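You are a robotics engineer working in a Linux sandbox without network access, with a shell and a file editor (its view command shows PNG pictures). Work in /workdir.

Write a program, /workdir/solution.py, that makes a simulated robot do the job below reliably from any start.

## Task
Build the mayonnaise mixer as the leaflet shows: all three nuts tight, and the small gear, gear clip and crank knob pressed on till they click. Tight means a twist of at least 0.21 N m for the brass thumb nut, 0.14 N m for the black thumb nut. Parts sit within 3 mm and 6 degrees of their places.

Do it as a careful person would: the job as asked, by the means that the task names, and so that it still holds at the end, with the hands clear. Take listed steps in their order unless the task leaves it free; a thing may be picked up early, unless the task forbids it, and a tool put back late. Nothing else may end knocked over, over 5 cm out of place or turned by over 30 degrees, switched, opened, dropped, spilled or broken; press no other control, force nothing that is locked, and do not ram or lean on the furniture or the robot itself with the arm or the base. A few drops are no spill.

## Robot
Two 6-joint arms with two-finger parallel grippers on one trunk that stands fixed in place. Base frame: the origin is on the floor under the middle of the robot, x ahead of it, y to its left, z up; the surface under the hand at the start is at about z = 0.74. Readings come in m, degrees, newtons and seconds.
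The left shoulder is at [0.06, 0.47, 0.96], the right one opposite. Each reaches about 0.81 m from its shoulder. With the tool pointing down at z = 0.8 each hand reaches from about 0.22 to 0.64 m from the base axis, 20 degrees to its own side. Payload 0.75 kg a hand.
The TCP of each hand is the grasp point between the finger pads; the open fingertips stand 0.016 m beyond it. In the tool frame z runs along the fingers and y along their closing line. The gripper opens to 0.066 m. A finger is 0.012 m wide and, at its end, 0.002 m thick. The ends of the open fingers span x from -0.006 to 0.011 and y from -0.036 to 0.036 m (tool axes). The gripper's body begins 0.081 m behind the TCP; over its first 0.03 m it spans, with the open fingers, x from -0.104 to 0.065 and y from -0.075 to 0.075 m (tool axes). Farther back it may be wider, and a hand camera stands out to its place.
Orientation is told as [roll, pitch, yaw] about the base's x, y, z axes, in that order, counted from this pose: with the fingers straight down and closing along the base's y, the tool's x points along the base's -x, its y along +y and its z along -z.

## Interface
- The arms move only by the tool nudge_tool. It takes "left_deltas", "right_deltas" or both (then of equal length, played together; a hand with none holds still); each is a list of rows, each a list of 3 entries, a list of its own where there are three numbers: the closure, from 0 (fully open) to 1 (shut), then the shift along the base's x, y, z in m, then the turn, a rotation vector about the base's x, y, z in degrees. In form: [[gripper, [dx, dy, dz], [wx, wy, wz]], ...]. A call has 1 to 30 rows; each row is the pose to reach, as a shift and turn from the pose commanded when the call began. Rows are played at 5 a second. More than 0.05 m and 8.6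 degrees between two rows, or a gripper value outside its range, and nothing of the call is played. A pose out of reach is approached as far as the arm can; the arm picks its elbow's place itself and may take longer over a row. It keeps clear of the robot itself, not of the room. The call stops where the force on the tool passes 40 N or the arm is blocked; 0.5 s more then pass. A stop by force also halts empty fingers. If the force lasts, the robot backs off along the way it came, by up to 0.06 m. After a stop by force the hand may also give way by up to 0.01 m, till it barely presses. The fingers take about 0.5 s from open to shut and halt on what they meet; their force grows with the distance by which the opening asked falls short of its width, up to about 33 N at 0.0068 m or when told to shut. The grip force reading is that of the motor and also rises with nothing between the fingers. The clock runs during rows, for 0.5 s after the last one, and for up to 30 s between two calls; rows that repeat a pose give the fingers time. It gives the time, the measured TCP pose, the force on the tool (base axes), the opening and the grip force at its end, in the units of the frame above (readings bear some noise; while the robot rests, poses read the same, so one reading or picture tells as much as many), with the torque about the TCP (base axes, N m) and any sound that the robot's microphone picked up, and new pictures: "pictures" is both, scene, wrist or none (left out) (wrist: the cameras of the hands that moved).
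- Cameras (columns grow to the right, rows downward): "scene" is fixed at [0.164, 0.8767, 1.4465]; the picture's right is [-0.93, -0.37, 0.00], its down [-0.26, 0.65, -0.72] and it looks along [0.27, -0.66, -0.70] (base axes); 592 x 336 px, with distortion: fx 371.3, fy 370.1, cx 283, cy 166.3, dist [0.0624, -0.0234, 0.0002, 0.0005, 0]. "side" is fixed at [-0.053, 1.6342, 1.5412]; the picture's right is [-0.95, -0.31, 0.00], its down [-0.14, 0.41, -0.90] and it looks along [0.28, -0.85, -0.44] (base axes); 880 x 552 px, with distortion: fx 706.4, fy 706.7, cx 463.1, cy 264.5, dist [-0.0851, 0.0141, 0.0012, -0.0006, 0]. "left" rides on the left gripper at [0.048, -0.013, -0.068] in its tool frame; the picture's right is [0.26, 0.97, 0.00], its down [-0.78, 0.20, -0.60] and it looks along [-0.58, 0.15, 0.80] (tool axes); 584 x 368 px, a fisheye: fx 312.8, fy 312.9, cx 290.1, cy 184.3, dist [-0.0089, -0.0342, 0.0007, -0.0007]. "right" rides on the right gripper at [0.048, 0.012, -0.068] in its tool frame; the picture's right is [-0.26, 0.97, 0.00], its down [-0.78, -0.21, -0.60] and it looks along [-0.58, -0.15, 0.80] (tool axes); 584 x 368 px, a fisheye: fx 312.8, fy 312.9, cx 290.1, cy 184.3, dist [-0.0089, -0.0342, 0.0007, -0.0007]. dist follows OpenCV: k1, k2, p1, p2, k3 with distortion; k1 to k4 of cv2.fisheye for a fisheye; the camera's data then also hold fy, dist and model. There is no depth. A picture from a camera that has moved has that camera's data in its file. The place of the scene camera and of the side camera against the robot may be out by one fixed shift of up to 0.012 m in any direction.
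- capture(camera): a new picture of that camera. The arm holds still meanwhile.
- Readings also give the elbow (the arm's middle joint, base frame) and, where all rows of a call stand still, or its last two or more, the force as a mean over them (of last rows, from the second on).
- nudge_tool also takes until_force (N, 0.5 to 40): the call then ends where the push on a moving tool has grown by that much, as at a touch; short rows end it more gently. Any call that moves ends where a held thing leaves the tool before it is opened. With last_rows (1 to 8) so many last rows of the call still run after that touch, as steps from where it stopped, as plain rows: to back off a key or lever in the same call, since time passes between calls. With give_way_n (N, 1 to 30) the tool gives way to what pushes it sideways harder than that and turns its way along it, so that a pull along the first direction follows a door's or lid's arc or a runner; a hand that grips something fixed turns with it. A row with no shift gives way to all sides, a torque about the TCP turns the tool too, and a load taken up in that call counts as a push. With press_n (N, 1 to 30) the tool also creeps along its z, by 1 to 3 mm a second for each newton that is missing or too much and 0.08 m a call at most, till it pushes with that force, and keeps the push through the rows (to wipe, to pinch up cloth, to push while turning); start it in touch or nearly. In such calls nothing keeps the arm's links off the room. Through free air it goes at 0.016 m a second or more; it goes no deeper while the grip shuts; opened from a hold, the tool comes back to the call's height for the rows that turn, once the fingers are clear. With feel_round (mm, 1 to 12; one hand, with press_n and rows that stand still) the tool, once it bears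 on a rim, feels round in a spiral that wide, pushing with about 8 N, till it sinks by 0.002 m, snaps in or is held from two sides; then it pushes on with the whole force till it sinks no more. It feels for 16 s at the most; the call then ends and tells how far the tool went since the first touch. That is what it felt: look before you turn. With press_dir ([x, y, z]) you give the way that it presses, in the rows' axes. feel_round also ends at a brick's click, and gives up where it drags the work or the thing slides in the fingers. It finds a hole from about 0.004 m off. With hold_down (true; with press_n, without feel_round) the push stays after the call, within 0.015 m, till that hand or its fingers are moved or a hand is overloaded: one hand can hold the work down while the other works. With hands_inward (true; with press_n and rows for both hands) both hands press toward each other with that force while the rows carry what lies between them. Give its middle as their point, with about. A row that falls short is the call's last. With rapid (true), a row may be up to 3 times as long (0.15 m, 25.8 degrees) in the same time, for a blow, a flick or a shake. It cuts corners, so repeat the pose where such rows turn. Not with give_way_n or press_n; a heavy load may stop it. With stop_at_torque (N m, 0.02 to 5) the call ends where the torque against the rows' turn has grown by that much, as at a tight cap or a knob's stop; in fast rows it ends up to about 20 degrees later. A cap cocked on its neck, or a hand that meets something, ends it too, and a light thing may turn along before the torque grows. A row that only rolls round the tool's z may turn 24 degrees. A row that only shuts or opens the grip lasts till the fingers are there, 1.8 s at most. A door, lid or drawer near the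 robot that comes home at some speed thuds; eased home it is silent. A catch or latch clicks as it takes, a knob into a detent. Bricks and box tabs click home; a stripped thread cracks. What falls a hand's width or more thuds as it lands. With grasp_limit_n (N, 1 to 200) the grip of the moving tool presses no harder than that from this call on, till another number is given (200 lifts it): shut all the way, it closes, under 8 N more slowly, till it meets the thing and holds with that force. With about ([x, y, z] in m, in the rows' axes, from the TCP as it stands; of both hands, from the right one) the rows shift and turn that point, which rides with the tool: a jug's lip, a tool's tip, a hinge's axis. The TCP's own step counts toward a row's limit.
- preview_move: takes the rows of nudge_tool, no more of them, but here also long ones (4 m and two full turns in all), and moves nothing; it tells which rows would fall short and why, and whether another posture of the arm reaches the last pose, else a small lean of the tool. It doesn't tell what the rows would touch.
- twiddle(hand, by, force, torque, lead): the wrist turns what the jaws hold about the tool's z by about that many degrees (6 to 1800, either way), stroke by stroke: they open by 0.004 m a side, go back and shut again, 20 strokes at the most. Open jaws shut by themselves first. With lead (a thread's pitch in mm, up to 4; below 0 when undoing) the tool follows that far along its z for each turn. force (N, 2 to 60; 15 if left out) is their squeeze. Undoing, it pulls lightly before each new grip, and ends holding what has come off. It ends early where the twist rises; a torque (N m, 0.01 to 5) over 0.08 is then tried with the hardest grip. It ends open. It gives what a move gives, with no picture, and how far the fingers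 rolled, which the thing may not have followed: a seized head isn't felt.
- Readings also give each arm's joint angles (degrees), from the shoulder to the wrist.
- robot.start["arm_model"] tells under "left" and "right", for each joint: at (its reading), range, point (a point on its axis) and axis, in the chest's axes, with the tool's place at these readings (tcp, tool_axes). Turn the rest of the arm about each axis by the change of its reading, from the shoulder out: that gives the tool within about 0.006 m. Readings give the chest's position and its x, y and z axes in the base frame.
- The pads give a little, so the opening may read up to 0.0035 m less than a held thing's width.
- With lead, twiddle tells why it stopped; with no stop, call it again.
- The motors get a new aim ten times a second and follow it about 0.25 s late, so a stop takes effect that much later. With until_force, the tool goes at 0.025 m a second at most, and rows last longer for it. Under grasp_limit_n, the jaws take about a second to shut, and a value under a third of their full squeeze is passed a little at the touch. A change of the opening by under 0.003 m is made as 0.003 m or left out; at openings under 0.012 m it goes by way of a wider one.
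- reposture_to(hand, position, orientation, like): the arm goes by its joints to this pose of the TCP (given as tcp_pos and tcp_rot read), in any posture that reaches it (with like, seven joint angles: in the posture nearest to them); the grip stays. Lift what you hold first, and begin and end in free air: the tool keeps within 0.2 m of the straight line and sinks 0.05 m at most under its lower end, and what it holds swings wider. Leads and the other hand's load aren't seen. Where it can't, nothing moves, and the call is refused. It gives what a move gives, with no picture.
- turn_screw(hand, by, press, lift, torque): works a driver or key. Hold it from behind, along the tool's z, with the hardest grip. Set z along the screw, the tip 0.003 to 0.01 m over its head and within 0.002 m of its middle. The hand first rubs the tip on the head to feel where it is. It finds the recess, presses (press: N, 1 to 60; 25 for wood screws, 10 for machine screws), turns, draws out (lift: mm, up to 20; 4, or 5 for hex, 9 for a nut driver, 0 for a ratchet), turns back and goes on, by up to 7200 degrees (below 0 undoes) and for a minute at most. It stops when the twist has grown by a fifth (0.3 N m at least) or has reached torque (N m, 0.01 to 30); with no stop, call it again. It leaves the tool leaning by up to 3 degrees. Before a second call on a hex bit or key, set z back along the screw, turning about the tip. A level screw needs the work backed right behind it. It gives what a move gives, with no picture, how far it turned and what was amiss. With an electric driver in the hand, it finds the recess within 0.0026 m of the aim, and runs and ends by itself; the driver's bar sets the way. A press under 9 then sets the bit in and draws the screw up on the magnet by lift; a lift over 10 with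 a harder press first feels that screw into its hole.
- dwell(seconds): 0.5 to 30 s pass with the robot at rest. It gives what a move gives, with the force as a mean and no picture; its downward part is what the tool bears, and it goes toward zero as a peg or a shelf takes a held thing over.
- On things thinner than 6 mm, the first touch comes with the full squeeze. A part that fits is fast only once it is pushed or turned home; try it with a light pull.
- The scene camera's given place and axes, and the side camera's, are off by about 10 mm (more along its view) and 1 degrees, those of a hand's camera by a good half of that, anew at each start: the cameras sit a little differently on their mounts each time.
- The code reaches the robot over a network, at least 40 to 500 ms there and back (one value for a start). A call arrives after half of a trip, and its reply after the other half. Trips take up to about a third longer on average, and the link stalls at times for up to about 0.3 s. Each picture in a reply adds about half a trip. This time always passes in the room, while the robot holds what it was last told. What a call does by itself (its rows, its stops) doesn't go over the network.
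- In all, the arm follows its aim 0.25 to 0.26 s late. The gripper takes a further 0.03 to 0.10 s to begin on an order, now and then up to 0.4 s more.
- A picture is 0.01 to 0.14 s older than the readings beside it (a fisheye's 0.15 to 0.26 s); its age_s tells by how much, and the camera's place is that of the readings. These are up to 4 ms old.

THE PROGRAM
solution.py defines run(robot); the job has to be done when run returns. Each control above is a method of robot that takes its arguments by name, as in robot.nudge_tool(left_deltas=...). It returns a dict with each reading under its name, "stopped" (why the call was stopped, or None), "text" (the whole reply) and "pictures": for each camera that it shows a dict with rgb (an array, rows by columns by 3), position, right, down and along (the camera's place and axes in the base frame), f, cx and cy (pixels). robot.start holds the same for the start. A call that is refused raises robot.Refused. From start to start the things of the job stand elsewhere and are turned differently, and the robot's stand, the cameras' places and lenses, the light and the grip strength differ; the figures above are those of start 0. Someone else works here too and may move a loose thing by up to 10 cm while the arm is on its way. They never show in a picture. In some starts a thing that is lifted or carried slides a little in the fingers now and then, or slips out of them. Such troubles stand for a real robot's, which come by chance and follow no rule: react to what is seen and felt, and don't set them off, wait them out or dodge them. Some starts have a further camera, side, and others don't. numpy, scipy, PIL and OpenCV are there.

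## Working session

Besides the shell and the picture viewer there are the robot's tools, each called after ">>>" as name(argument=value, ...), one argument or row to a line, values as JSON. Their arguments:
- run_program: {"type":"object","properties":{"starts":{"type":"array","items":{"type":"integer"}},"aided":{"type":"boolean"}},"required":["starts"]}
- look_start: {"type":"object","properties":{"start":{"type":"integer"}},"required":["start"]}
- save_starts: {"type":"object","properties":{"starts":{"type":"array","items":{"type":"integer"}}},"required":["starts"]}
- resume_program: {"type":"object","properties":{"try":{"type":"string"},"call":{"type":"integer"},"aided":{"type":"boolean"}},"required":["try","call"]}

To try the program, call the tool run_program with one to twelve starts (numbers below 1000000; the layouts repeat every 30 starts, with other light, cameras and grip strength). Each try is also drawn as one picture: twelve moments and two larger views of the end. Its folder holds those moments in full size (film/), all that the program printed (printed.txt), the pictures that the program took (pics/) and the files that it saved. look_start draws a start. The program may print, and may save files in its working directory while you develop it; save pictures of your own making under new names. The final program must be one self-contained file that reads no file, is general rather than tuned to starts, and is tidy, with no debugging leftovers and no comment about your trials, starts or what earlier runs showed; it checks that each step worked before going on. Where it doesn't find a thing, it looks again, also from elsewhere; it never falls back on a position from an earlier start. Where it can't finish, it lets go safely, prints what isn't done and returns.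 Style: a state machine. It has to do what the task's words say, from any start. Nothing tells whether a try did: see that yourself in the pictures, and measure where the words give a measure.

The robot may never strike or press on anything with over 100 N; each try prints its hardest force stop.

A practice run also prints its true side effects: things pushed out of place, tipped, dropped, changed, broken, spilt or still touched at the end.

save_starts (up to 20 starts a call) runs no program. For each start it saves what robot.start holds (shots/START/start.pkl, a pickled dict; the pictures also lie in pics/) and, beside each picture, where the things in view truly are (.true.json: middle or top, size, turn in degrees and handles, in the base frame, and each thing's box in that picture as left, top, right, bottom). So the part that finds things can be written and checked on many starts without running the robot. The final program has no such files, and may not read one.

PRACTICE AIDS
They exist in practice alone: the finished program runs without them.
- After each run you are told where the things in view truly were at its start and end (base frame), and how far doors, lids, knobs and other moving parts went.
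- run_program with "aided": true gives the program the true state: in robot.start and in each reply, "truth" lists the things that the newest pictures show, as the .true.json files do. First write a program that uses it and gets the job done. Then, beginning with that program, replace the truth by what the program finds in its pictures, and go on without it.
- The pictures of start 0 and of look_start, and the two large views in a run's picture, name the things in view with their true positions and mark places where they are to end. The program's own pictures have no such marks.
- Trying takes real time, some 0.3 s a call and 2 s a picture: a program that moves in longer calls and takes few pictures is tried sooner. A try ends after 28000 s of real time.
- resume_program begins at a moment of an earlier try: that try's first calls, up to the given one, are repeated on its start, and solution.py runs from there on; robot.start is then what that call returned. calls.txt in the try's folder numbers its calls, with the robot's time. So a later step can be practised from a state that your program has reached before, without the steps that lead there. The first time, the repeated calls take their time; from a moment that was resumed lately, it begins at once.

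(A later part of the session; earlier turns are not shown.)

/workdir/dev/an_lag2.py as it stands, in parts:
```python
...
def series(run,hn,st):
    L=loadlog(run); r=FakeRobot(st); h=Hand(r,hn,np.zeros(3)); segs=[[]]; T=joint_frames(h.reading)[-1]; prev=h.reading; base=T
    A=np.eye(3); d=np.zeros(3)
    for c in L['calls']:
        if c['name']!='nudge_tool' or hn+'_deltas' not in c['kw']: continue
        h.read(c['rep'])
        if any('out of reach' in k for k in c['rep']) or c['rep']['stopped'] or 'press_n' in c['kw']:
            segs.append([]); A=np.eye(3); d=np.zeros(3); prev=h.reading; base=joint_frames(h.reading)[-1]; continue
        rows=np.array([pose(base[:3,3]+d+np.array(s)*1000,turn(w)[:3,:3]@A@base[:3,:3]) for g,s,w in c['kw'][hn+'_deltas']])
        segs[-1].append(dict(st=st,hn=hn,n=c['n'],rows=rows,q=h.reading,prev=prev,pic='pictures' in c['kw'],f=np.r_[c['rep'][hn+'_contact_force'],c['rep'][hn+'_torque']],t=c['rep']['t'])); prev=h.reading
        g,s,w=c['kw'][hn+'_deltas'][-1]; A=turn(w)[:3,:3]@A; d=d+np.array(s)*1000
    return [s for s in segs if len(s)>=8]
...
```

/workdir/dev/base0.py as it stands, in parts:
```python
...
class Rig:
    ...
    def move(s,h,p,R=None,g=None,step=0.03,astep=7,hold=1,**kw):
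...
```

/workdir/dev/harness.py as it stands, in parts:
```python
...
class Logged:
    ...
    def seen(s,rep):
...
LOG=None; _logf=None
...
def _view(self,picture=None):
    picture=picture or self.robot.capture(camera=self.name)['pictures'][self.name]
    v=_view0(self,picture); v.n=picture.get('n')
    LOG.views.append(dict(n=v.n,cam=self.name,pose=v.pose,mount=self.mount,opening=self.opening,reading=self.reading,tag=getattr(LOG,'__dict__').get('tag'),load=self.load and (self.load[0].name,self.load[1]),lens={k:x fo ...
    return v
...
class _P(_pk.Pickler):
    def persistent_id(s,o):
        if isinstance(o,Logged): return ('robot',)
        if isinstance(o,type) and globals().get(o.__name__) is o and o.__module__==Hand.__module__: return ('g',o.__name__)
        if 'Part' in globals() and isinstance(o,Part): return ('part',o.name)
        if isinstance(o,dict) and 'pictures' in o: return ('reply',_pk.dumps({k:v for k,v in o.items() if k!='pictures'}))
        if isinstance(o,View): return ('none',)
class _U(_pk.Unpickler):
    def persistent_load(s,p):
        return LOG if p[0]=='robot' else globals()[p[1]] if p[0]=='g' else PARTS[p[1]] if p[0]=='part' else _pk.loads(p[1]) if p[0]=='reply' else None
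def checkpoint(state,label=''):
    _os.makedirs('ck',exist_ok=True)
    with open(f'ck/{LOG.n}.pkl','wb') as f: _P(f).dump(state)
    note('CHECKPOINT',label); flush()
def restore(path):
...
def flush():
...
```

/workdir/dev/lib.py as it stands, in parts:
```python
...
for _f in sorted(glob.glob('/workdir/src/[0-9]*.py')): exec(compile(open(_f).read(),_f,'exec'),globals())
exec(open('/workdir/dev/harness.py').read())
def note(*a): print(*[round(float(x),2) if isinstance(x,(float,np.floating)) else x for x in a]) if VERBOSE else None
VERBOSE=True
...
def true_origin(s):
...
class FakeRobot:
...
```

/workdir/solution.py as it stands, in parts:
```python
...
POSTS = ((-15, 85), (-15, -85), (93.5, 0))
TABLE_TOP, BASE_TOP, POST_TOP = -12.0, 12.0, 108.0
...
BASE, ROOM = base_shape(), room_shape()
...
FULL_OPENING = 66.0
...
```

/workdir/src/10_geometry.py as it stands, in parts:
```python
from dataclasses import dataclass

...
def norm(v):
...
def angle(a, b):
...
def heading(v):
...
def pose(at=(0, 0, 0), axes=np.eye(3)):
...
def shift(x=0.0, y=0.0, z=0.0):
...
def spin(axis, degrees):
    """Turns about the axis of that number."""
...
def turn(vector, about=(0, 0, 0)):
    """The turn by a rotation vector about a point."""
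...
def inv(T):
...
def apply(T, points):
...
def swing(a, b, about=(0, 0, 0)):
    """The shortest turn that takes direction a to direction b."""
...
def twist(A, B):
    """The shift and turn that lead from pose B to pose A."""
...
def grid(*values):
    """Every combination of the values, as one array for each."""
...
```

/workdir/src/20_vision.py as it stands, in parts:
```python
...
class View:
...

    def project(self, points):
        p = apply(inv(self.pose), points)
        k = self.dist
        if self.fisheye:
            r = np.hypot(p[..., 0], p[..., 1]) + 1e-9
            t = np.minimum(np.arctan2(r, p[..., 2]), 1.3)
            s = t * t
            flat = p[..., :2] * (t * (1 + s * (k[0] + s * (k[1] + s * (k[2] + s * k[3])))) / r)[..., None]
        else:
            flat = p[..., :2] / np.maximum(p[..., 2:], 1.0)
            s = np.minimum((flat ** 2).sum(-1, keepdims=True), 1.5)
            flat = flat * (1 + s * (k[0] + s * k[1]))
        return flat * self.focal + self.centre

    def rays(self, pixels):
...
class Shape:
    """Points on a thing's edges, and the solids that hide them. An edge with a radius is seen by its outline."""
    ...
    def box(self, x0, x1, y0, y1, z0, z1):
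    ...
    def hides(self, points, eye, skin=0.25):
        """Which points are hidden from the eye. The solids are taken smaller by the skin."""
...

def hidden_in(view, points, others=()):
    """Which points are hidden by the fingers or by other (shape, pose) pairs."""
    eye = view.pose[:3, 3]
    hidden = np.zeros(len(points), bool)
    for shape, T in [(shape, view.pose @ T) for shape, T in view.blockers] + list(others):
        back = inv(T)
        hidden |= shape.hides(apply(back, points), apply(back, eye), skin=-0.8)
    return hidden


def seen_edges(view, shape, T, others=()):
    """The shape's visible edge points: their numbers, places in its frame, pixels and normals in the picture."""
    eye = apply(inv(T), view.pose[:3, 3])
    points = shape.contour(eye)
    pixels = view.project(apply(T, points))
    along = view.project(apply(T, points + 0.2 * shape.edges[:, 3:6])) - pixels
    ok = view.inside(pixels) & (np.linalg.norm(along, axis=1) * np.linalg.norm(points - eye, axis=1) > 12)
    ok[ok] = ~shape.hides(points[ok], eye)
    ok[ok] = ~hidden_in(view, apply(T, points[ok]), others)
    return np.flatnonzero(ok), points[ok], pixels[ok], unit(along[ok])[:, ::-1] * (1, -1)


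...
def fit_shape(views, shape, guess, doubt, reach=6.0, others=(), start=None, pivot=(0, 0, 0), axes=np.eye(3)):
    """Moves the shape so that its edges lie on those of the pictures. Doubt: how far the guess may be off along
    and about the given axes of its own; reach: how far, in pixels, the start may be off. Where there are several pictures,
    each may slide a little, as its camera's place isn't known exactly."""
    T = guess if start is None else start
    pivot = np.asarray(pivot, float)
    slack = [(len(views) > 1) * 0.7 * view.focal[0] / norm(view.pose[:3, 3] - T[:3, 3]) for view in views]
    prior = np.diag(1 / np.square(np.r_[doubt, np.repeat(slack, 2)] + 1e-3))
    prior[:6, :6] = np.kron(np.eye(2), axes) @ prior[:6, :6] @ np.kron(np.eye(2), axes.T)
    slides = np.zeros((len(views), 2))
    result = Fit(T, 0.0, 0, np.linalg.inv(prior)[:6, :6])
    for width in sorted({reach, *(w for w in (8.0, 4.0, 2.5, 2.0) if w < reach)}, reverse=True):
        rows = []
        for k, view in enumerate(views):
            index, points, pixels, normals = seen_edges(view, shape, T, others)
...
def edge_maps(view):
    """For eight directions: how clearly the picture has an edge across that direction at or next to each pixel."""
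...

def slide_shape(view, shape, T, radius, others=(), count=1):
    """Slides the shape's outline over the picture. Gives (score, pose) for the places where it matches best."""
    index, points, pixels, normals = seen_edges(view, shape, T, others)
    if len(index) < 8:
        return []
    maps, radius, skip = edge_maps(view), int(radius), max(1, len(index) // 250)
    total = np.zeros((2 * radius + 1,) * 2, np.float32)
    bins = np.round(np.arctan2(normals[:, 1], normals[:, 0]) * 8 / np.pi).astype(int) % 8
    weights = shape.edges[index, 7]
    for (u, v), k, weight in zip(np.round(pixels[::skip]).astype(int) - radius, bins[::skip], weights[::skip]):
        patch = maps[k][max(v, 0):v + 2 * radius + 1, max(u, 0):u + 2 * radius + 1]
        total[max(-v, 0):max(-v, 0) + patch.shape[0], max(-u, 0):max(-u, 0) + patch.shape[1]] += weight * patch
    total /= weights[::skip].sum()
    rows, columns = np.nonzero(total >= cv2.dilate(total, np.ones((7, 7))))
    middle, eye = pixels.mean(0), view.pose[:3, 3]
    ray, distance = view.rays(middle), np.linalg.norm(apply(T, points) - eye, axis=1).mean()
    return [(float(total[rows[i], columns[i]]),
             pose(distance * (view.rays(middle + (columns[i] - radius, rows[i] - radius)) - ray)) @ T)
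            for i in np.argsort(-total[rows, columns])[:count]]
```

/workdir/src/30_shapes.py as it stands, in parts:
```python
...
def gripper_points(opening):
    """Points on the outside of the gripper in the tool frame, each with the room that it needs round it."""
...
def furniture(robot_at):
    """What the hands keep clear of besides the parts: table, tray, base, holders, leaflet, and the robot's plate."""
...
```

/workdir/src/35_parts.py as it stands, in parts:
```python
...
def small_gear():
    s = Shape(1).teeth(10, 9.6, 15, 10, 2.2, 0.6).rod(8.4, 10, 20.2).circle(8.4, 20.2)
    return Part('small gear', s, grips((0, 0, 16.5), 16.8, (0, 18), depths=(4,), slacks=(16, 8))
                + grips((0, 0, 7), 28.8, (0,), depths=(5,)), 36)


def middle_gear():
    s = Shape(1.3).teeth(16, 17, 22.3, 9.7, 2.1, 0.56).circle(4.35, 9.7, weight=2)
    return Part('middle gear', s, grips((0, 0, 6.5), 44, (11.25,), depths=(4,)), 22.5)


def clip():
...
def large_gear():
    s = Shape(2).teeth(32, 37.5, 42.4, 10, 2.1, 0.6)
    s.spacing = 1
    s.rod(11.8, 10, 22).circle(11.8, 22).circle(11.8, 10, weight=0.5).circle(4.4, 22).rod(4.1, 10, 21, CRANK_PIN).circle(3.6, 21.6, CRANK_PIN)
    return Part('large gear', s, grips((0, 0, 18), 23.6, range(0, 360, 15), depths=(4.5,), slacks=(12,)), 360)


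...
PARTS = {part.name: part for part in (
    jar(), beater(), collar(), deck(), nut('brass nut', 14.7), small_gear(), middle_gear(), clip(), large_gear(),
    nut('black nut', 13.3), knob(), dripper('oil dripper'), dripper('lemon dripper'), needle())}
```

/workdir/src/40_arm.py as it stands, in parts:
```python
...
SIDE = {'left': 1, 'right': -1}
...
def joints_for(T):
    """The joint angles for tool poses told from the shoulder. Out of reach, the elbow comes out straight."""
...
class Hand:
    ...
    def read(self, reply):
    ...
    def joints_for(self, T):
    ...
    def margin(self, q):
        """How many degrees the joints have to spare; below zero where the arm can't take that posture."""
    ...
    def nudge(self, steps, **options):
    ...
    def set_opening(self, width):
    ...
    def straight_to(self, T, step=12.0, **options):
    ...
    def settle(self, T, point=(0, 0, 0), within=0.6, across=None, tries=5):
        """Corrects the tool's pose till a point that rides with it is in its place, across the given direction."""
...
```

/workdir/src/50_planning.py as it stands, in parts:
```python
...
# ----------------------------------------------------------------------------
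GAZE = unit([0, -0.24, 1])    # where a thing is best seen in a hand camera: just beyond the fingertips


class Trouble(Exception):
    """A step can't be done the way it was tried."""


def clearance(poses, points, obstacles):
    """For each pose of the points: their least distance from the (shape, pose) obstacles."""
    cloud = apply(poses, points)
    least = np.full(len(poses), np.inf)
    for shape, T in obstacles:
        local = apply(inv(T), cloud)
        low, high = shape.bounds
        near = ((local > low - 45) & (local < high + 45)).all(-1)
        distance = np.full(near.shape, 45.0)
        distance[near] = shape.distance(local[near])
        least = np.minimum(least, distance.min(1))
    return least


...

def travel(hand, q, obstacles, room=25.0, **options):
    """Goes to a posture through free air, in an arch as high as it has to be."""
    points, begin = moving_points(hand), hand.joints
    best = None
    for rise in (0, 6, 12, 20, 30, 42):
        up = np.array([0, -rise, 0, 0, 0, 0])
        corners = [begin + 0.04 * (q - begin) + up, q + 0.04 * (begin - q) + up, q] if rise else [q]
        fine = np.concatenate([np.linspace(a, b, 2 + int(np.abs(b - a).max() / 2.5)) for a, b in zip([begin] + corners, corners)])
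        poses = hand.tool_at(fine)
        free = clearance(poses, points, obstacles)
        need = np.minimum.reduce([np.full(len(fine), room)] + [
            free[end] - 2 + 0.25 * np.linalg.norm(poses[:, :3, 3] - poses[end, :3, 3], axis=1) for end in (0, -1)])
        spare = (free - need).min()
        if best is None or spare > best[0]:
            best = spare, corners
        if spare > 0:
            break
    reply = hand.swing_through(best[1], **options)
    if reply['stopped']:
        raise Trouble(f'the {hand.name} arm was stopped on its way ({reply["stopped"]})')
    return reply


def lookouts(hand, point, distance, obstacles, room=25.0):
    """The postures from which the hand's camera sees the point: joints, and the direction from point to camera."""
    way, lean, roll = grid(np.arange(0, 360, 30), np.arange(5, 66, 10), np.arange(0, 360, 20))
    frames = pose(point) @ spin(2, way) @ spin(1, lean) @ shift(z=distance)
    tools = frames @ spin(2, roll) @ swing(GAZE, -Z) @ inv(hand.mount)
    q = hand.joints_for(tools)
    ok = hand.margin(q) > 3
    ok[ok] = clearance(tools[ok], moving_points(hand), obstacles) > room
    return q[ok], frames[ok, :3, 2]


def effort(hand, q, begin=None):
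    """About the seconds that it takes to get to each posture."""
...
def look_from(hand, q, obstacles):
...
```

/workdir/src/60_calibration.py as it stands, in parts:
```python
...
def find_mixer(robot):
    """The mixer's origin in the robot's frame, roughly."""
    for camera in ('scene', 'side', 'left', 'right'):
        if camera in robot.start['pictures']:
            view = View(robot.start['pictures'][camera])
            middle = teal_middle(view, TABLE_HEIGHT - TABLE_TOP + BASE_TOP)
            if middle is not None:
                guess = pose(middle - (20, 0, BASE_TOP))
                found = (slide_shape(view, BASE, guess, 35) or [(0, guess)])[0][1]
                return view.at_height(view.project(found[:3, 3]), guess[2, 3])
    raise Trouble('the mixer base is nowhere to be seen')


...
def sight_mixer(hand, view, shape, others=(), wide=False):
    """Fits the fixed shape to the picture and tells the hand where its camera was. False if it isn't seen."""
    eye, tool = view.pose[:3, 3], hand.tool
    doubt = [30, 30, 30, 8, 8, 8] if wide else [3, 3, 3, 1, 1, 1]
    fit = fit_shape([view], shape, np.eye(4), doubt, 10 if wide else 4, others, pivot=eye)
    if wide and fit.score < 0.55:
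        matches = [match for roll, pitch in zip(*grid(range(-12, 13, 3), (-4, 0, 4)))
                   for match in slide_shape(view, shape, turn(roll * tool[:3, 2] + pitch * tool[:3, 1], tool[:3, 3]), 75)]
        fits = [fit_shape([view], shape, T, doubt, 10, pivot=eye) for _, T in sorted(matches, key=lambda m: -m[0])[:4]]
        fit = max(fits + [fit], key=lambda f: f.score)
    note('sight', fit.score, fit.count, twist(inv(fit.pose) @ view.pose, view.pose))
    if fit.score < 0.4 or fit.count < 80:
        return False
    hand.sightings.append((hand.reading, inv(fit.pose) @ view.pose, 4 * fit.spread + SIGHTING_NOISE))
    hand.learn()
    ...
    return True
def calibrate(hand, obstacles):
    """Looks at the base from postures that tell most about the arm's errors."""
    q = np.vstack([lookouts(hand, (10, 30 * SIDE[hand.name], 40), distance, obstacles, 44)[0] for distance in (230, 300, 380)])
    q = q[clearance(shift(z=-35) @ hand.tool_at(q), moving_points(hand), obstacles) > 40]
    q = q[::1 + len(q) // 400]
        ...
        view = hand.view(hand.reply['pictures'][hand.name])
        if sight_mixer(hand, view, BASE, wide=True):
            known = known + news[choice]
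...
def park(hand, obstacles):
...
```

View /workdir/v/a.png

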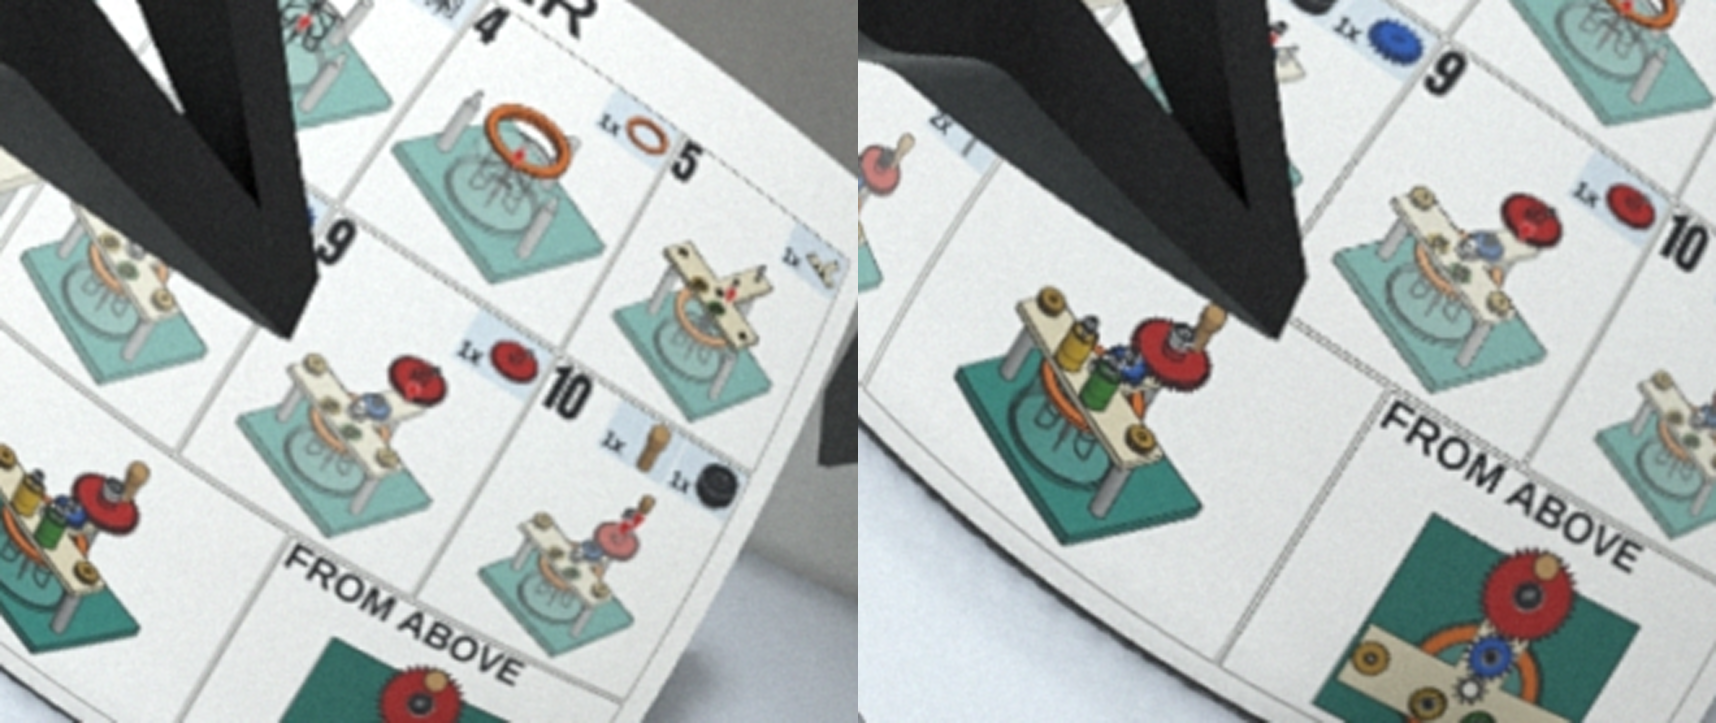

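```bash
cd /workdir && python3 - <<'E'
p='src/50_planning.py'; s=open(p).read()
a=s.index("def clearance("); b=s.index("def travel(")
s=s[:a]+'''def clearance(poses, points, obstacles, far=60.0):
    """For each pose of the points: how far they stay from the (shape, pose) obstacles, beyond the room they need."""
    cloud = apply(poses, points[:, :3]).reshape(-1, 3)
    free = np.full(len(cloud), far)
    x, y, z = cloud.T.copy()
    for shape, T in obstacles if len(cloud) else ():
        skin = apply(T, shape.skin)
        low, high = skin.min(0) - far, skin.max(0) + far
        near = np.flatnonzero((z < high[2]) & (y > low[1]) & (y < high[1]) & (x > low[0]) & (x < high[0]))
        if len(near):
            free[near] = np.minimum(free[near], shape.distance(apply(inv(T), cloud[near])))
    return (free.reshape(len(poses), len(points)) - points[:, 3]).min(1)


def moving_points(hand):
    points = gripper_points(max(hand.opening, FULL_OPENING * (1 - hand.closure)))
    if hand.load:
        points = np.vstack([points, np.pad(apply(hand.load[1], hand.load[0].skin), ((0, 0), (0, 1)))])
    return points


'''+s[b:]
s=s.replace("room=25.0, **options","room=20.0, **options").replace("obstacles, room=25.0):","obstacles, room=15.0):")
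s=s.replace('''    if reply['stopped']:
        raise Trouble(f'the {hand.name} arm was stopped on its way ({reply["stopped"]})')
''','''    if reply['stopped'] or hand.fell_short:
        raise Trouble(f'the {hand.name} arm did not get through ({reply["stopped"] or "out of reach"})')
''')
s=s.rstrip()+'''


def access(hand, tools, opening, rise, obstacles):
    """For each tool pose, what it costs to come and go there: with open fingers along the tool, and from above."""
    stations = np.stack([tools @ shift(z=-back) for back in (0, 10, 24, STANDOFF)] + [shift(z=rise) @ tools], 1)
    q = hand.joints_for(stations)
    spare = hand.margin(q).min(1)
    cost = np.where((spare > 0) & (np.ptp(q, axis=1).max(1) < 50), 3 / (2 + np.abs(spare)), np.inf)
    points, free = gripper_points(opening), np.full(len(tools), np.inf)
    for k in range(4):
        ok = np.isfinite(cost)
        free[ok] = np.minimum(free[ok], clearance(stations[ok, k], points, obstacles, 14.0) - 0.5 * k)
        cost[free < 0.3] = np.inf
    return cost + 3 / (0.7 + np.clip(free, 0, 4)) + (q[:, 0, 3] / 150) ** 2 + (q[:, 0, 5] / 300) ** 2


@dataclass
class Move:
    """How a part is to be taken and where it is to go."""
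    cost: float
    hand: Hand
    grip: Grip
    spin: np.ndarray    # of the grip about the part's axis
    goal: np.ndarray


def plan_move(hands, part, begin, goals, rises, around_begin, around_goal, limit=np.inf):
    """The best way for one hand to carry the part from its pose to one of the goals, or None."""
    best = None
    for grip in sorted(part.grips, key=lambda grip: grip.cost):
        for hand in hands:
            if grip.cost + LEAST_ACCESS * 2 >= limit:
                return best
            ends = access(hand, goals @ grip.pose, grip.opening, rises[1], around_goal)
            if grip.cost + LEAST_ACCESS + ends.min() >= limit:
                continue
            starts = access(hand, begin @ part.spins @ grip.pose, grip.opening, rises[0], around_begin)
            if grip.cost + starts.min() + ends.min() < limit:
                limit = grip.cost + starts.min() + ends.min()
                best = Move(limit, hand, grip, part.spins[starts.argmin()], goals[ends.argmin()])
    return best


'''
s=s.replace('''

class Trouble''','''STANDOFF = 42.0    # how far behind its grip the tool takes a last look
LEAST_ACCESS = 0.75


class Trouble''',1).replace("fingertips\n\nSTANDOFF","fingertips\nSTANDOFF")
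open(p,'w').write(s)

p='src/20_vision.py'; s=open(p).read()
a=s.index("def hidden_in("); b=s.index("def seen_edges(")
s=s[:a]+'''def hidden_in(view, points, others=()):
    """Which points are hidden by the fingers or by other (shape, pose) pairs."""
    eye = view.pose[:3, 3]
    hidden = np.zeros(len(points), bool)
    for shape, T in [(shape, view.pose @ T) for shape, T in view.blockers] + list(others):
        back = inv(T)
        hidden |= shape.hides(apply(back, points), apply(back, eye), skin=-0.8)
    return hidden


def in_the_way(views, shape, T, others):
    """Those of the other (shape, pose) pairs that may hide some of the shape."""
    def ball(shape, T):
        return apply(T, (shape.skin.min(0) + shape.skin.max(0)) / 2), norm(np.ptp(shape.skin, axis=0)) / 2
    middle, size = ball(shape, T)
    lines = np.concatenate([np.linspace(middle, view.pose[:3, 3], 20) for view in views])
    return [other for other in others if np.linalg.norm(lines - ball(*other)[0], axis=1).min() < ball(*other)[1] + size + 10]


'''+s[b:]
s=s.replace('''    T = guess if start is None else start
''','''    T = guess if start is None else start
    others = in_the_way(views, shape, T, others)
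''')
a=s.index("def slide_shape(")
s=s[:a]+'''def match_map(view, shape, T, radius, others=()):
    """How well the shape's outline matches when it is slid over the picture by up to so many pixels, and the
    share of its edge points that is in sight."""
    index, _, pixels, normals = seen_edges(view, shape, T, others)
    total = np.zeros((2 * radius + 1,) * 2, np.float32)
    if len(index) < 8:
        return total, 0.0
    maps, skip = edge_maps(view), max(1, len(index) // (30 + 3 * radius))
    bins = np.round(np.arctan2(normals[:, 1], normals[:, 0]) * 8 / np.pi).astype(int) % 8
    weights = shape.edges[index, 7]
    for (u, v), k, weight in zip((np.round(pixels[::skip]).astype(int) - radius).tolist(), bins[::skip], weights[::skip].tolist()):
        patch = maps[k][max(v, 0):v + 2 * radius + 1, max(u, 0):u + 2 * radius + 1]
        total[max(-v, 0):max(-v, 0) + patch.shape[0], max(-u, 0):max(-u, 0) + patch.shape[1]] += weight * patch
    return total / weights[::skip].sum(), len(index) / len(shape.edges)


def slide_shape(view, shape, T, radius):
    """The score and the pose at which the shape's outline matches best when it is slid over the picture."""
    total, share = match_map(view, shape, T, radius)
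    if not share:
        return 0.0, T
    _, points, pixels, _ = seen_edges(view, shape, T)
    middle, distance = pixels.mean(0), np.linalg.norm(apply(T, points) - view.pose[:3, 3], axis=1).mean()
    slid = middle + np.array(np.unravel_index(total.argmax(), total.shape))[::-1] - radius
    return float(total.max()), pose(distance * (view.rays(slid) - view.rays(middle))) @ T


'''
s=s.replace('''    def project(self, points):''','''    def reduced(self, factor):
        """The same view with fewer pixels."""
        view = copy(self)
        view.smooth = cv2.resize(self.smooth, None, fx=factor, fy=factor, interpolation=cv2.INTER_AREA)
        view.height, view.width = view.smooth.shape[:2]
        view.focal, view.centre, view.maps = self.focal * factor, (self.centre + 0.5) * factor - 0.5, None
        return view

    def project(self, points):''')
open(p,'w').write(s)
p='src/10_geometry.py'; s=open(p).read(); s=s.replace("from dataclasses","from copy import copy\nfrom dataclasses"); open(p,'w').write(s)

p='src/60_calibration.py'; s=open(p).read()
s=s.replace("found = (slide_shape(view, BASE, guess, 35) or [(0, guess)])[0][1]","found = slide_shape(view, FIXTURE, guess, 35)[1]")
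s=s.replace('''        matches = [match for roll, pitch in zip(*grid(range(-12, 13, 3), (-4, 0, 4)))
                   for match in slide_shape(view, shape, turn(roll * tool[:3, 2] + pitch * tool[:3, 1], tool[:3, 3]), 75)]
''','''        matches = [slide_shape(view, shape, turn(roll * tool[:3, 2] + pitch * tool[:3, 1], tool[:3, 3]), 75)
                   for roll, pitch in zip(*grid(range(-12, 13, 3), (-4, 0, 4)))]
''').replace("sight_mixer(hand, view, BASE, wide=True)","sight_mixer(hand, view, FIXTURE, wide=True)").replace("obstacles, 44)[0]","obstacles, 38)[0]").replace("obstacles) > 40]","obstacles) > 34]")
open(p,'w').write(s)
E
cat > src/65_finding.py <<'E'
# ----------------------------------------------------------------------------
# Finding the parts.
# ----------------------------------------------------------------------------
def attitudes(part, tilts):
    """The turns that the part may rest in, so close together that its outline moves by a few millimetres."""
    size = norm(np.ptp(part.shape.skin, axis=0)) / 2.4
    phases = np.arange(0, part.period, min(part.period / 3, 200 / size)) if part.period else [0]
    return [spin(2, way) @ spin(1, tilt) @ spin(2, phase) for tilt in tilts for phase in phases
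            for way in np.linspace(0, 360, max(1, int(np.sin(np.radians(tilt)) * size * 1.4)), endpoint=False)]


def grounds(at):
    """The heights of the surfaces that a part may rest on about there."""
    out = max(-170 - at[0], at[0] - 130, abs(at[1]) - 400)
    return [z for z, near in ((0.0, out < 10), (TABLE_TOP, out > -15)) if near]


def refit(views, part, guess, others, off=2.0, tilt=3.0, reach=6.0):
    doubt = [off, off, off, tilt, tilt, tilt if part.period else 0.1]
    return fit_shape(views, part.shape, guess, doubt, reach, others, pivot=part.middle)


def search_pose(views, part, at, radius, tilts, others):
    """The best fit of a part that rests with its middle within the radius of a spot."""
    coarse = [view.reduced(min(1.0, 1.2 * norm(view.pose[:3, 3] - at) / view.focal[0])) for view in views]
    others = in_the_way(views, part.shape, pose(at), others)
    steps = np.arange(-radius, radius + 0.1, 1.0)
    spots = np.column_stack([*grid(at[0] + steps, at[1] + steps), np.zeros(len(steps) ** 2)])
    matches = []
    for R in attitudes(part, tilts):
        lying = R @ pose(-part.middle)
        for ground in grounds(at):
            spots[:, 2] = ground - apply(lying, part.shape.skin)[:, 2].min()
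            middle, total, weight = spots[len(spots) // 2], 0.0, 0.05
            for view in coarse:
                slides = view.project(spots) - view.project(middle)
                reach = int(np.abs(slides).max()) + 1
                match, share = match_map(view, part.shape, pose(middle) @ lying, reach, others)
                columns, rows = np.round(slides + reach).astype(int).T
                total, weight = total + share * match[rows, columns], weight + share
            matches.append((total.max() / weight, pose(spots[total.argmax()]) @ lying))
    matches.sort(key=lambda match: -match[0])
    return max((refit(views, part, T, others, 3.0, 8.0, 8.0) for _, T in matches[:6]), key=lambda fit: fit.score)


E
cat > src/70_handling.py <<'E'
# ----------------------------------------------------------------------------
# What a hand does with a part.
# ----------------------------------------------------------------------------
def work_fingers(hand, width, **options):
    hand.set_opening(width)
    return hand.nudge([np.zeros(6)], **options)


def go_straight(hand, T, step=12.0, **options):
    reply = hand.straight_to(T, step, **options)
    if reply['stopped'] or hand.fell_short:
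        raise Trouble(f'the {hand.name} hand did not get through ({reply["stopped"] or "out of reach"})')
    return reply


def squared(held, grip):
    """The pose of a part in the tool frame once the pads have centred it and set it square."""
    touch = apply(held, grip.touch)
    closing = held[:3, :3] @ grip.pose[:3, 1]
    return shift(y=-touch[1]) @ swing(closing, Y, touch) @ held


def measure_load(hand, view, part, grip, slack=1.0):
    """Fits the held part to the picture."""
    view, held = copy(view), hand.load[1]
    view.pose, view.blockers = hand.mount, view.blockers[:1]
    doubt = np.array([1.0, 0.3, 1.0, 1.0, 3.0, 1.5]) * slack
    return fit_shape([view], part.shape, held, doubt, min(8 * slack, 24), pivot=grip.touch, axes=held[:3, :3].T)


def height_over(hand, goal):
    """How far the held part is above its goal."""
    return float((hand.tool @ hand.load[1])[2, 3] - goal[2, 3])


def tool_for(hand, goal, above=0.0):
    return shift(z=above) @ goal @ inv(hand.load[1])


E
cat > src/80_assembly.py <<'E'
# ----------------------------------------------------------------------------
# The job, as a state machine: each state is a method that gives the next one.
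# ----------------------------------------------------------------------------
@dataclass(eq=False)
class Thing:
    """One of the kit's parts, and its step in the leaflet."""
    part: Part
    parent: object    # the thing that it sits on; None for the base
    seat: np.ndarray    # its pose on that thing
    depth: float    # how far it slides on or in
    joint: str = 'rest'
    pose: np.ndarray = None
    done: bool = False

    @property
    def place(self):
        return self.seat if self.parent is None else self.parent.pose @ self.seat


def leaflet():
    """The things in the order of the leaflet's steps."""
    def thing(name, parent, at, depth, joint='rest'):
        things.append(Thing(PARTS[name], parent, pose(at), depth, joint))
        return things[-1]
    things = []
    jar = thing('jar', None, (0, 0, BASE_TOP), 6)
    thing('beater', jar, (0, 0, 3.5), 22)
    thing('collar', jar, (0, 0, 67.1), 7)
    deck = thing('deck', None, (0, 0, POST_TOP), 23)
    for at in POSTS[:2]:
        thing('brass nut', None, (*at, POST_TOP + 9.8), 11.2, 'screw')
    thing('small gear', deck, (0, 0, 10), 13, 'press')
    thing('middle gear', deck, (33.1, 0, 10), 18)
    thing('clip', deck, (33.1, 0, 20), 8, 'press')
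    crank = thing('large gear', deck, (93.8, 0, 10), 32)
    thing('black nut', deck, (93.8, 0, 32), 10, 'screw')
    thing('knob', crank, (*CRANK_PIN, 10), 11.6, 'press')
    cups = [thing(name, deck, (-28, y, -1.3), 11.1) for name, y in (('oil dripper', 24), ('lemon dripper', -24))]
    for cup in cups:
        thing('needle', cup, (0, 0, 7), 47)
    return things


class Assembly:
    def __init__(self, robot):
        self.robot = robot
        self.things = leaflet()
        self.thing = self.move = self.hand = None

    def run(self, state):
        while state:
            note('STATE', state.__name__, self.thing and self.thing.part.name)
            checkpoint((self, state.__name__), state.__name__)
            state = state()

    def shapes(self, *but):
        return [(thing.part.shape, thing.pose) for thing in self.things if thing.pose is not None and thing not in but]

    def obstacles(self, *but):
        return self.furniture + self.shapes(*but)

    def hiders(self, *but):
        return [(shape, np.eye(4)) for shape in (BASE, *STANDS)] + self.shapes(*but)

    def use(self, hand):
        """Makes room for that hand."""
        if self.hand not in (None, hand):
            park(self.hand, self.obstacles())
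        self.hand = hand

    def get_ready(self):
        origin = find_mixer(self.robot)
        self.hands = [Hand(self.robot, name, origin) for name in SIDE]
        self.furniture = furniture(-origin) + [(Shape().box(-230, 180, -620, 620, 0, 110), np.eye(4))]
        self.hand = self.hands[1]
        for hand in self.hands:
            self.use(hand)
            calibrate(hand, self.obstacles())
        self.furniture = furniture(np.mean([hand.errors[:3] - hand.shoulder for hand in self.hands], 0))
        return self.survey

    def choose_part(self):
        self.thing = next((thing for thing in self.things if not thing.done), None)
        return self.look_at_part if self.thing else self.finish

    def close_views(self, at, size, count):
        """Pictures of a spot from several sides."""
        for hand in sorted(self.hands, key=lambda hand: norm(hand.errors[:2] - at[:2]) - 120 * (hand is self.hand)):
            for distance in (125, 170, 230):
                q, sides = lookouts(hand, at, distance + 0.6 * size, self.obstacles())
                hidden = np.array([hidden_in_line(at, side, self.hiders(self.thing)) for side in sides])
                if len(q) < 20:
                    continue
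                self.use(hand)
                views, cost = [], 4 * np.abs(sides[:, 2] - 0.85) + 4 * hidden
                for _ in range(count):
                    choice = np.argmin(cost + 0.3 * effort(hand, q))
                    views.append(look_from(hand, q[choice], self.obstacles()))
                    cost += 3 * np.maximum(0, 1 - angle(sides, sides[choice]) / 45)
                return views
        raise Trouble('no hand can look there')

    def look_at_part(self):
        thing, part = self.thing, self.thing.part
        at = self.spot(thing)
        self.views = self.close_views(at, norm(np.ptp(part.shape.skin, axis=0)) / 1.4, 2)
        fit = self.find(thing, self.views)
        note('found', fit.score, fit.count, apply(fit.pose, part.middle) - self.spot(thing), angle(fit.pose[:3, 2], Z))
        thing.pose = fit.pose
        return self.plan_grip

    def plan_grip(self):
        thing, part = self.thing, self.thing.part
        place = thing.place
        self.move = plan_move(self.hands, part, thing.pose, place @ part.spins, (30, thing.depth + 15),
                              self.obstacles(), self.obstacles(thing) + [(part.shape, place)])
        if not self.move:
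            raise Trouble(f'there is no way to take the {part.name}')
        note('plan', self.move.hand.name, self.move.cost, 'lean', angle(self.move.grip.pose[:3, 2], -Z), self.move.grip.touch, self.move.grip.opening)
        return self.take_part

    def take_part(self):
        thing, part, hand, grip = self.thing, self.thing.part, self.move.hand, self.move.grip
        self.use(hand)
        hand.set_opening(grip.opening)
        tool = thing.pose @ self.move.spin @ grip.pose
        view = look_from(hand, hand.joints_for(tool @ shift(z=-STANDOFF)), self.obstacles())
        fit = refit([view], part, thing.pose, self.hiders(thing), 1.5, 1.5)
        note('last look', fit.score, fit.count, twist(fit.pose @ pose(grip.touch), thing.pose @ pose(grip.touch)))
        if fit.score < 0.3:
            return self.look_at_part
        thing.pose = fit.pose @ self.move.spin
        tool = thing.pose @ grip.pose
        go_straight(hand, tool @ shift(z=-20))
        hand.settle(tool @ shift(z=-20), within=1.0)
        go_straight(hand, tool, 6)
        hand.settle(tool, within=1.2)
        note('at grip', twist(np.eye(4), inv(hand.tool) @ tool))
        work_fingers(hand, 0)
        note('gripped', hand.opening, grip.width, twist(np.eye(4), inv(hand.tool) @ tool), hand.reply[hand.name + '_grasp_force'])
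        hand.load = part.shape, squared(inv(hand.tool) @ thing.pose, grip)
        thing.pose = None
        view = hand.view(go_straight(hand, shift(z=32) @ hand.tool, 8, rest=2, pictures='wrist')['pictures'][hand.name])
        fit = measure_load(hand, view, part, grip, 2)
        note('in hand', fit.score, fit.count, hand.opening, twist(fit.pose @ pose(grip.touch), hand.load[1] @ pose(grip.touch)))
        hand.load = part.shape, fit.pose
        return self.carry_part

    def carry_part(self):
        thing, part, hand, grip = self.thing, self.thing.part, self.hand, self.move.grip
        goals = thing.place @ part.spins
        cost = access(hand, goals @ inv(hand.load[1]), grip.opening, thing.depth + 15, self.obstacles())
        goal = goals[cost.argmin()] if np.isfinite(cost.min()) else self.move.goal
        over = tool_for(hand, goal, thing.depth + 12)
        travel(hand, hand.joints_for(shift(z=(45 if part.name == 'collar' else 12)) @ over), self.obstacles())
        view = hand.view(go_straight(hand, over, 8, rest=2, pictures='wrist')['pictures'][hand.name])
        fit = measure_load(hand, view, part, grip)
        note('in hand', fit.score, fit.count, hand.opening, twist(fit.pose @ pose(grip.touch), hand.load[1] @ pose(grip.touch)))
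        hand.load = part.shape, fit.pose
        view = hand.view(hand.reply['pictures'][hand.name])
        shape, T = (thing.parent.part.shape, thing.parent.pose) if thing.parent else (BASE, np.eye(4))
        fit = fit_shape([view], shape, T, [1, 1, 1, 0.3, 0.3, 0.3], 6, [pair for pair in self.hiders() if pair[0] is not shape], pivot=apply(inv(T), goal[:3, 3]))
        note('parent', fit.score, fit.count, twist(fit.pose @ inv(T) @ goal, goal))
        self.goal = fit.pose @ inv(T) @ goal
        return self.fit_part

    def fit_part(self):
        thing, hand, goal = self.thing, self.hand, self.goal
        tip = hand.load[1][:3, 3]
        go_straight(hand, tool_for(hand, goal, thing.depth + 3.5), 5)
        miss = hand.settle(tool_for(hand, goal, thing.depth + 3), tip, 0.4, Z)
        note('aimed', miss, twist(hand.tool @ hand.load[1], goal))
        for above in (max(thing.depth - 6, -2), -2):
            hand.straight_to(tool_for(hand, goal, above), 2.5 if above > 0 else 4, pictures='wrist')
            note('lowered', above, twist(hand.tool @ hand.load[1], goal), hand.reply['stopped'], hand.reply[hand.name + '_contact_force'], self.truth_of(thing))
            if height_over(hand, goal) > max(above, 0) + 3:
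                reply = hand.nudge([np.zeros(6)] * 3, press_n=8, press_dir=[0, 0, -1], feel_round=3)
                note('felt', twist(hand.tool @ hand.load[1], goal), reply['text'][:400])
        return self.let_go

    def let_go(self):
        thing, hand = self.thing, self.hand
        thing.pose = self.goal
        work_fingers(hand, self.move.grip.opening)
        hand.load = None
        view = hand.view(go_straight(hand, hand.tool @ shift(z=-STANDOFF), 10, rest=2, pictures='wrist')['pictures'][hand.name])
        fit = refit([view], thing.part, thing.pose, self.hiders(thing), 2, 2)
        note('placed', fit.score, twist(fit.pose, self.goal), self.truth_of(thing))
        thing.pose = thing.place @ spin(2, heading(self.goal[:3, 0]) - heading(thing.place[:3, 0]))
        thing.done = True
        return self.choose_part

    def finish(self):
        park(self.hand, self.obstacles())


def hidden_in_line(at, side, others):
    return any(shape.hides(apply(inv(T), at[None]), apply(inv(T), at + 200 * side))[0] for shape, T in others)


E
cat > dev/aid.py <<'E'
TRUE={'jar':'mixer jar','collar':'splash collar','deck':'gear deck','brass nut':'brass thumb nut','black nut':'black thumb nut','clip':'gear clip','knob':'crank knob','needle':'drip needle'}
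def _origin(self):
    if not hasattr(self,'O'):
        d=LOG.truth['gear deck'][0]['centre']; self.O=np.array([round((d[0]*1000-55)/50)*50+15,round((d[1]*1000+252)/50)*50-2,752.])
    return self.O
def _true(self,thing,near=None):
    ts=self.known.get(thing.part.name,[]); O=_origin(self)
    for t in LOG.truth.get(TRUE.get(thing.part.name,thing.part.name),[]):
        if len(ts)>1:
            i=int(np.argmin([norm(np.subtract(t['centre'],u['centre'])) for u in ts])); ts[i]=t
        else: ts[:]=[t]
    k=[t for t in self.things if t.part is thing.part].index(thing)
    return ts[k]
def _spot(self,thing): return np.array(_true(self,thing)['centre'])*1000-self.O
def _truth_of(self,thing):
    ts=[t for t in self.hand.reply.get('truth',[]) if t['name']==TRUE.get(thing.part.name,thing.part.name)]
    if not ts: return None
    t=min(ts,key=lambda t:norm(np.array(t['centre'])*1000-self.O-self.hand.tool[:3,3]))
    return 'TRUE',np.array(t['centre'])*1000-self.O,'foot',np.array(t['foot_top_z'])*1000-752,'tilt',t['tilt'],'yaw',t['yaw']
def _survey(self):
    _origin(self); self.known={}
    for n in PARTS: self.known[n]=sorted(LOG.truth[TRUE.get(n,n)],key=lambda t:-t['centre'][1])
    for th in self.things:
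        if len(self.known[th.part.name])<len([t for t in self.things if t.part is th.part]):
            self.known[th.part.name]=sorted([t for t in LOG.first if t['name']==TRUE.get(th.part.name,th.part.name)],key=lambda t:-t['centre'][1])
    for th in self.things:
        t=_true(self,th); c=_spot(self,th)
        th.pose=shift(5,-250,12) if th.part.name=='deck' else pose(c)@spin(2,t['yaw'])@spin(1,t['tilt'])@pose(-th.part.middle)
    return self.choose_part
def _find(self,thing,views):
    t=_true(self,thing); c=_spot(self,thing); part=thing.part
    if part.name=='deck': return refit(views,part,shift(5,-250,12),self.hiders(thing),3,3,8)
    if part.name=='large gear':
        return max((refit(views,part,pose(c)@spin(2,t['yaw']+a)@pose(-part.middle),self.hiders(thing),2,5,6) for a in (0,90,180,270)),key=lambda f:f.score)
    return search_pose(views,part,c,4,[t['tilt']],self.hiders(thing))
Assembly.spot=_spot; Assembly.truth_of=_truth_of; Assembly.survey=_survey; Assembly.find=_find
_survey.__name__='survey'
def begin(robot):
    LOG.first=robot.start.get('truth',[])
    if 'RESUME' in globals():
        job,state=restore(f'{RESUME[0]}/ck/{RESUME[1]}.pkl'); return job,getattr(job,state)
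    job=Assembly(robot); return job,job.get_ready
E
cat > dev/m1.py <<'E'
exec(open('/workdir/dev/aid.py').read())
def main(robot):
    job,state=begin(robot)
    old=Assembly.choose_part
    def choose_part(self): return self.finish if self.things[3].done else old(self)
    Assembly.choose_part=choose_part
    job.run(state)
E
sed -i 's/load=self.load and (self.load\[0\].name,self.load\[1\])/load=self.load and ([n for n,p in PARTS.items() if p.shape is self.load[0]][0],self.load[1])/' dev/harness.py
python3 - <<'E'
p='/workdir/dev/harness.py'; s=open(p).read()
s=s.replace('''        if isinstance(o,dict) and''','''        if isinstance(o,Shape):
            for n,p in PARTS.items():
                if p.shape is o: return ('shape',n)
            if o is BASE: return ('g','BASE')
        if isinstance(o,dict) and''').replace("PARTS[p[1]] if p[0]=='part' else","PARTS[p[1]] if p[0]=='part' else PARTS[p[1]].shape if p[0]=='shape' else")
s=s.replace("    note('CHECKPOINT',label); flush()","    if LOG.n-getattr(checkpoint,'n',0)>60: flush(); checkpoint.n=LOG.n")
open(p,'w').write(s)
E
python3 dev/build.py dev/m1.py && cat > dev/t.py <<'E'
exec(open('/workdir/dev/lib.py').read())
exec(open('/workdir/dev/aid.py').read())
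for st in range(30):
    r=FakeRobot(st); LOG=Logged(r); O=true_origin(st)
    tr={}
    for f in glob.glob(f'/workdir/shots/{st}/pics/*.true.json'):
        for t in json.load(open(f))['things']: tr[(t['name'],tuple(t['centre']))]=t
    LOG.first=list(tr.values()); LOG.seen(dict(truth=LOG.first))
    job=Assembly(LOG); job.hands=[Hand(LOG,n,O) for n in SIDE]; job.furniture=furniture(-O)
    try: job.survey()
    except Exception as e: print(st,'missing',e); continue
    out=[]; t0=time.time()
    for th in job.things:
        job.thing=th; VERBOSE=False
        try: job.plan_grip(); m=job.move; out.append(f'{m.hand.name[0]}{angle(m.grip.pose[:3,2],-Z):.0f}/{m.cost:.1f}'.ljust(8))
        except Trouble: out.append(('--'+th.part.name[:5]).ljust(8))
        th.pose=th.place
    print(str(st).ljust(2),*out,f'{time.time()-t0:.0f}s')
E
python3 dev/t.py
```

```text
1384 lines
0  l6/1.8   l6/2.0   l0/2.2   r36/3.7  r44/4.1  r44/3.9  r28/3.4  --middl  l12/2.8  --large  l28/3.0  l68/4.7  l6/1.9   l6/2.1   --needl  --needl  6s
1  l28/2.4  r28/2.4  l28/3.0  r6/3.0   r28/3.1  r0/2.3   r20/3.0  r20/5.2  r20/3.4  --large  r36/3.5  r44/3.1  l28/2.4  l36/3.2  --needl  --needl  5s
2  l28/2.4  r36/2.8  l28/2.5  r6/2.6   r28/3.1  r0/2.3   r20/3.0  r20/5.2  r20/3.4  --large  r36/3.5  l76/6.1  l28/2.4  l36/3.2  l36/4.9  --needl  6s
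3  l20/2.1  l28/2.5  l20/2.3  r0/2.5   r20/2.7  r6/2.2   r12/2.7  r20/4.8  r12/2.9  r28/5.7  r28/3.0  l52/3.8  l52/3.4  l28/2.6  --needl  --needl  6s
4  l28/2.4  l36/2.8  l28/3.0  r6/2.6   r28/3.1  r6/2.2   r28/4.5  r28/3.2  r20/3.4  --large  r36/3.5  --knob   l28/2.4  l36/3.1  --needl  --needl  6s
5  l28/2.7  r20/2.2  l28/3.3  r0/2.3   r12/2.4  r36/4.0  --small  r20/2.4  r6/2.5   r20/4.3  r20/2.6  l68/5.6  l28/2.5  l44/3.5  --needl  --needl  7s
6  l28/2.7  r20/2.2  l28/3.3  r0/2.3   r12/2.5  r12/3.1  r28/3.4  --middl  r20/3.4  r20/4.7  r20/2.6  r28/2.4  l28/2.5  l44/3.5  --needl  --needl  6s
7  l20/2.1  l28/2.5  l20/2.5  r20/2.9  l20/2.5  r28/3.9  r28/3.4  --middl  r28/4.3  --large  r44/4.1  l60/7.9  l20/2.2  l28/2.5  l28/4.0  --needl  6s
8  l6/1.9   l6/2.0   l6/2.1   r20/2.8  r44/4.0  r6/2.5   r28/3.5  --middl  l12/2.8  --large  l28/2.9  l36/2.7  l52/3.3  l12/2.0  --needl  l36/7.1  5s
9  r28/2.6  r6/2.0   l44/4.2  r6/2.0   r0/2.3   r0/2.2   r0/2.6   r20/2.5  r12/2.7  r12/3.4  r20/2.8  r20/2.2  l44/3.1  --lemon  --needl  --needl  6s
10 l28/2.7  r12/2.1  l28/3.3  r0/2.3   r12/2.4  r0/2.2   r28/3.4  r12/2.8  r12/2.8  r20/4.3  r20/2.6  r52/3.8  l28/2.5  l44/3.5  --needl  --needl  6s
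11 l12/2.0  l12/2.2  l12/2.1  r6/2.6   r28/3.4  r0/2.3   r20/3.0  r20/6.7  r20/3.4  --large  l36/3.5  --knob   l12/2.2  l20/2.3  --needl  --needl  6s
12 l28/2.4  l36/2.8  l28/2.6  r6/2.6   r28/3.1  r0/2.2   r20/3.0  --middl  r20/3.6  --large  r36/3.5  l68/5.2  l28/2.4  l84/6.6  --needl  --needl  6s
13 l28/2.4  r28/2.6  l28/2.9  r6/2.6   r28/3.2  r0/2.2   r20/3.0  r28/4.0  r20/3.4  --large  r36/3.6  l76/6.3  l28/2.5  l36/3.2  --needl  --needl  6s
14 l6/1.9   l12/2.2  l6/2.1   r6/2.6   r28/3.4  r28/3.8  r28/3.4  r36/3.4  r20/3.4  --large  r36/3.5  --knob   l12/2.0  l20/2.3  --needl  --needl  7s
15 l20/2.1  r28/2.4  l20/2.4  r0/2.5   r20/2.7  r60/4.4  r12/2.7  r20/2.8  r12/2.8  r28/5.7  r28/3.0  r36/2.6  l20/2.3  l28/2.6  --needl  l36/7.0  5s
16 l0/1.9   l6/2.1   l0/2.2   r0/2.5   r28/3.0  r0/2.2   r20/3.3  r12/3.7  r12/2.8  r28/6.2  r28/3.4  l36/2.7  l6/1.9   l68/4.7  l6/2.8   --needl  6s
17 l6/1.9   l12/2.2  l12/2.1  r6/2.6   r28/3.3  r0/2.3   r20/3.1  r20/6.7  r20/3.4  --large  r36/3.5  r44/3.0  l12/2.0  l20/2.3  l36/6.9  --needl  5s
18 l20/2.1  l28/2.5  l20/2.6  r20/2.9  r36/4.0  r6/2.4   r28/3.4  --middl  r28/4.3  --large  r44/4.1  r52/3.7  l20/2.2  l28/2.5  l28/4.1  --needl  5s
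19 l20/2.1  r20/2.2  l20/2.4  r0/2.5   r20/2.7  r6/2.2   r20/3.0  r12/3.5  r20/3.3  r28/5.8  r28/3.0  l52/3.7  l20/2.1  l76/5.8  l36/5.6  --needl  6s
20 r20/2.2  r6/2.0   l36/3.5  r6/2.0   r6/2.3   r6/2.2   r0/2.5   --middl  r20/3.1  r0/2.5   r20/2.8  r12/2.0  l36/2.7  l44/3.7  --needl  --needl  6s
21 r12/2.1  r0/2.0   --colla  r6/2.0   r0/2.3   r6/2.2   --small  --middl  r12/2.7  r0/2.8   r20/3.2  r12/2.0  l52/3.8  --lemon  --needl  --needl  6s
22 l28/2.7  r20/2.2  l36/2.9  r0/2.3   --brass  r44/4.0  r6/2.6   r6/2.8   r6/2.5   r20/4.3  r20/2.6  r68/4.6  l28/2.5  l44/3.5  --needl  --needl  7s
23 l28/2.7  r20/2.2  l36/3.0  r0/2.3   r12/2.5  r20/3.1  r28/4.6  r6/2.9   r6/2.5   r20/4.3  r20/2.6  r28/2.4  l28/2.6  r36/2.9  --needl  --needl  6s
24 l28/2.4  l36/2.8  l28/2.7  r36/3.6  r52/5.4  r20/2.6  r36/4.0  --middl  r44/6.1  --large  --black  --knob   l60/4.0  l36/3.4  --needl  --needl  6s
25 l12/2.0  l12/2.2  l0/2.3   r6/2.6   r28/3.4  r0/2.2   r20/3.4  r20/6.7  r20/3.4  --large  r36/3.5  r44/3.0  l12/2.0  l20/2.3  --needl  l36/5.2  5s
26 l20/2.1  r28/2.5  l20/2.5  r0/2.5   r20/2.7  r6/2.2   r28/3.4  r28/3.6  r20/3.3  r28/5.7  r28/3.0  r36/2.6  l20/2.1  l28/2.6  --needl  --needl  5s
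27 l12/2.0  l20/2.3  l12/2.1  r0/2.3   r12/2.6  r28/3.4  r20/3.4  r0/2.8   r20/3.1  r12/3.9  r20/2.6  r20/2.3  l12/2.2  l52/3.5  --needl  --needl  5s
28 r20/2.2  r0/2.0   l36/3.5  r6/2.0   r6/2.3   r12/3.9  r0/2.6   r0/2.4   r6/2.4   r0/2.5   r12/2.5  r12/2.0  l84/5.9  l44/3.7  l36/5.4  --needl  7s
29 l28/2.7  r12/2.1  l36/2.9  r0/2.3   r12/2.5  r6/2.2   --small  r6/2.8   r12/2.6  r20/4.3  r20/2.6  l68/5.5  l28/2.4  l44/3.5  l36/7.0  --needl  7s
```

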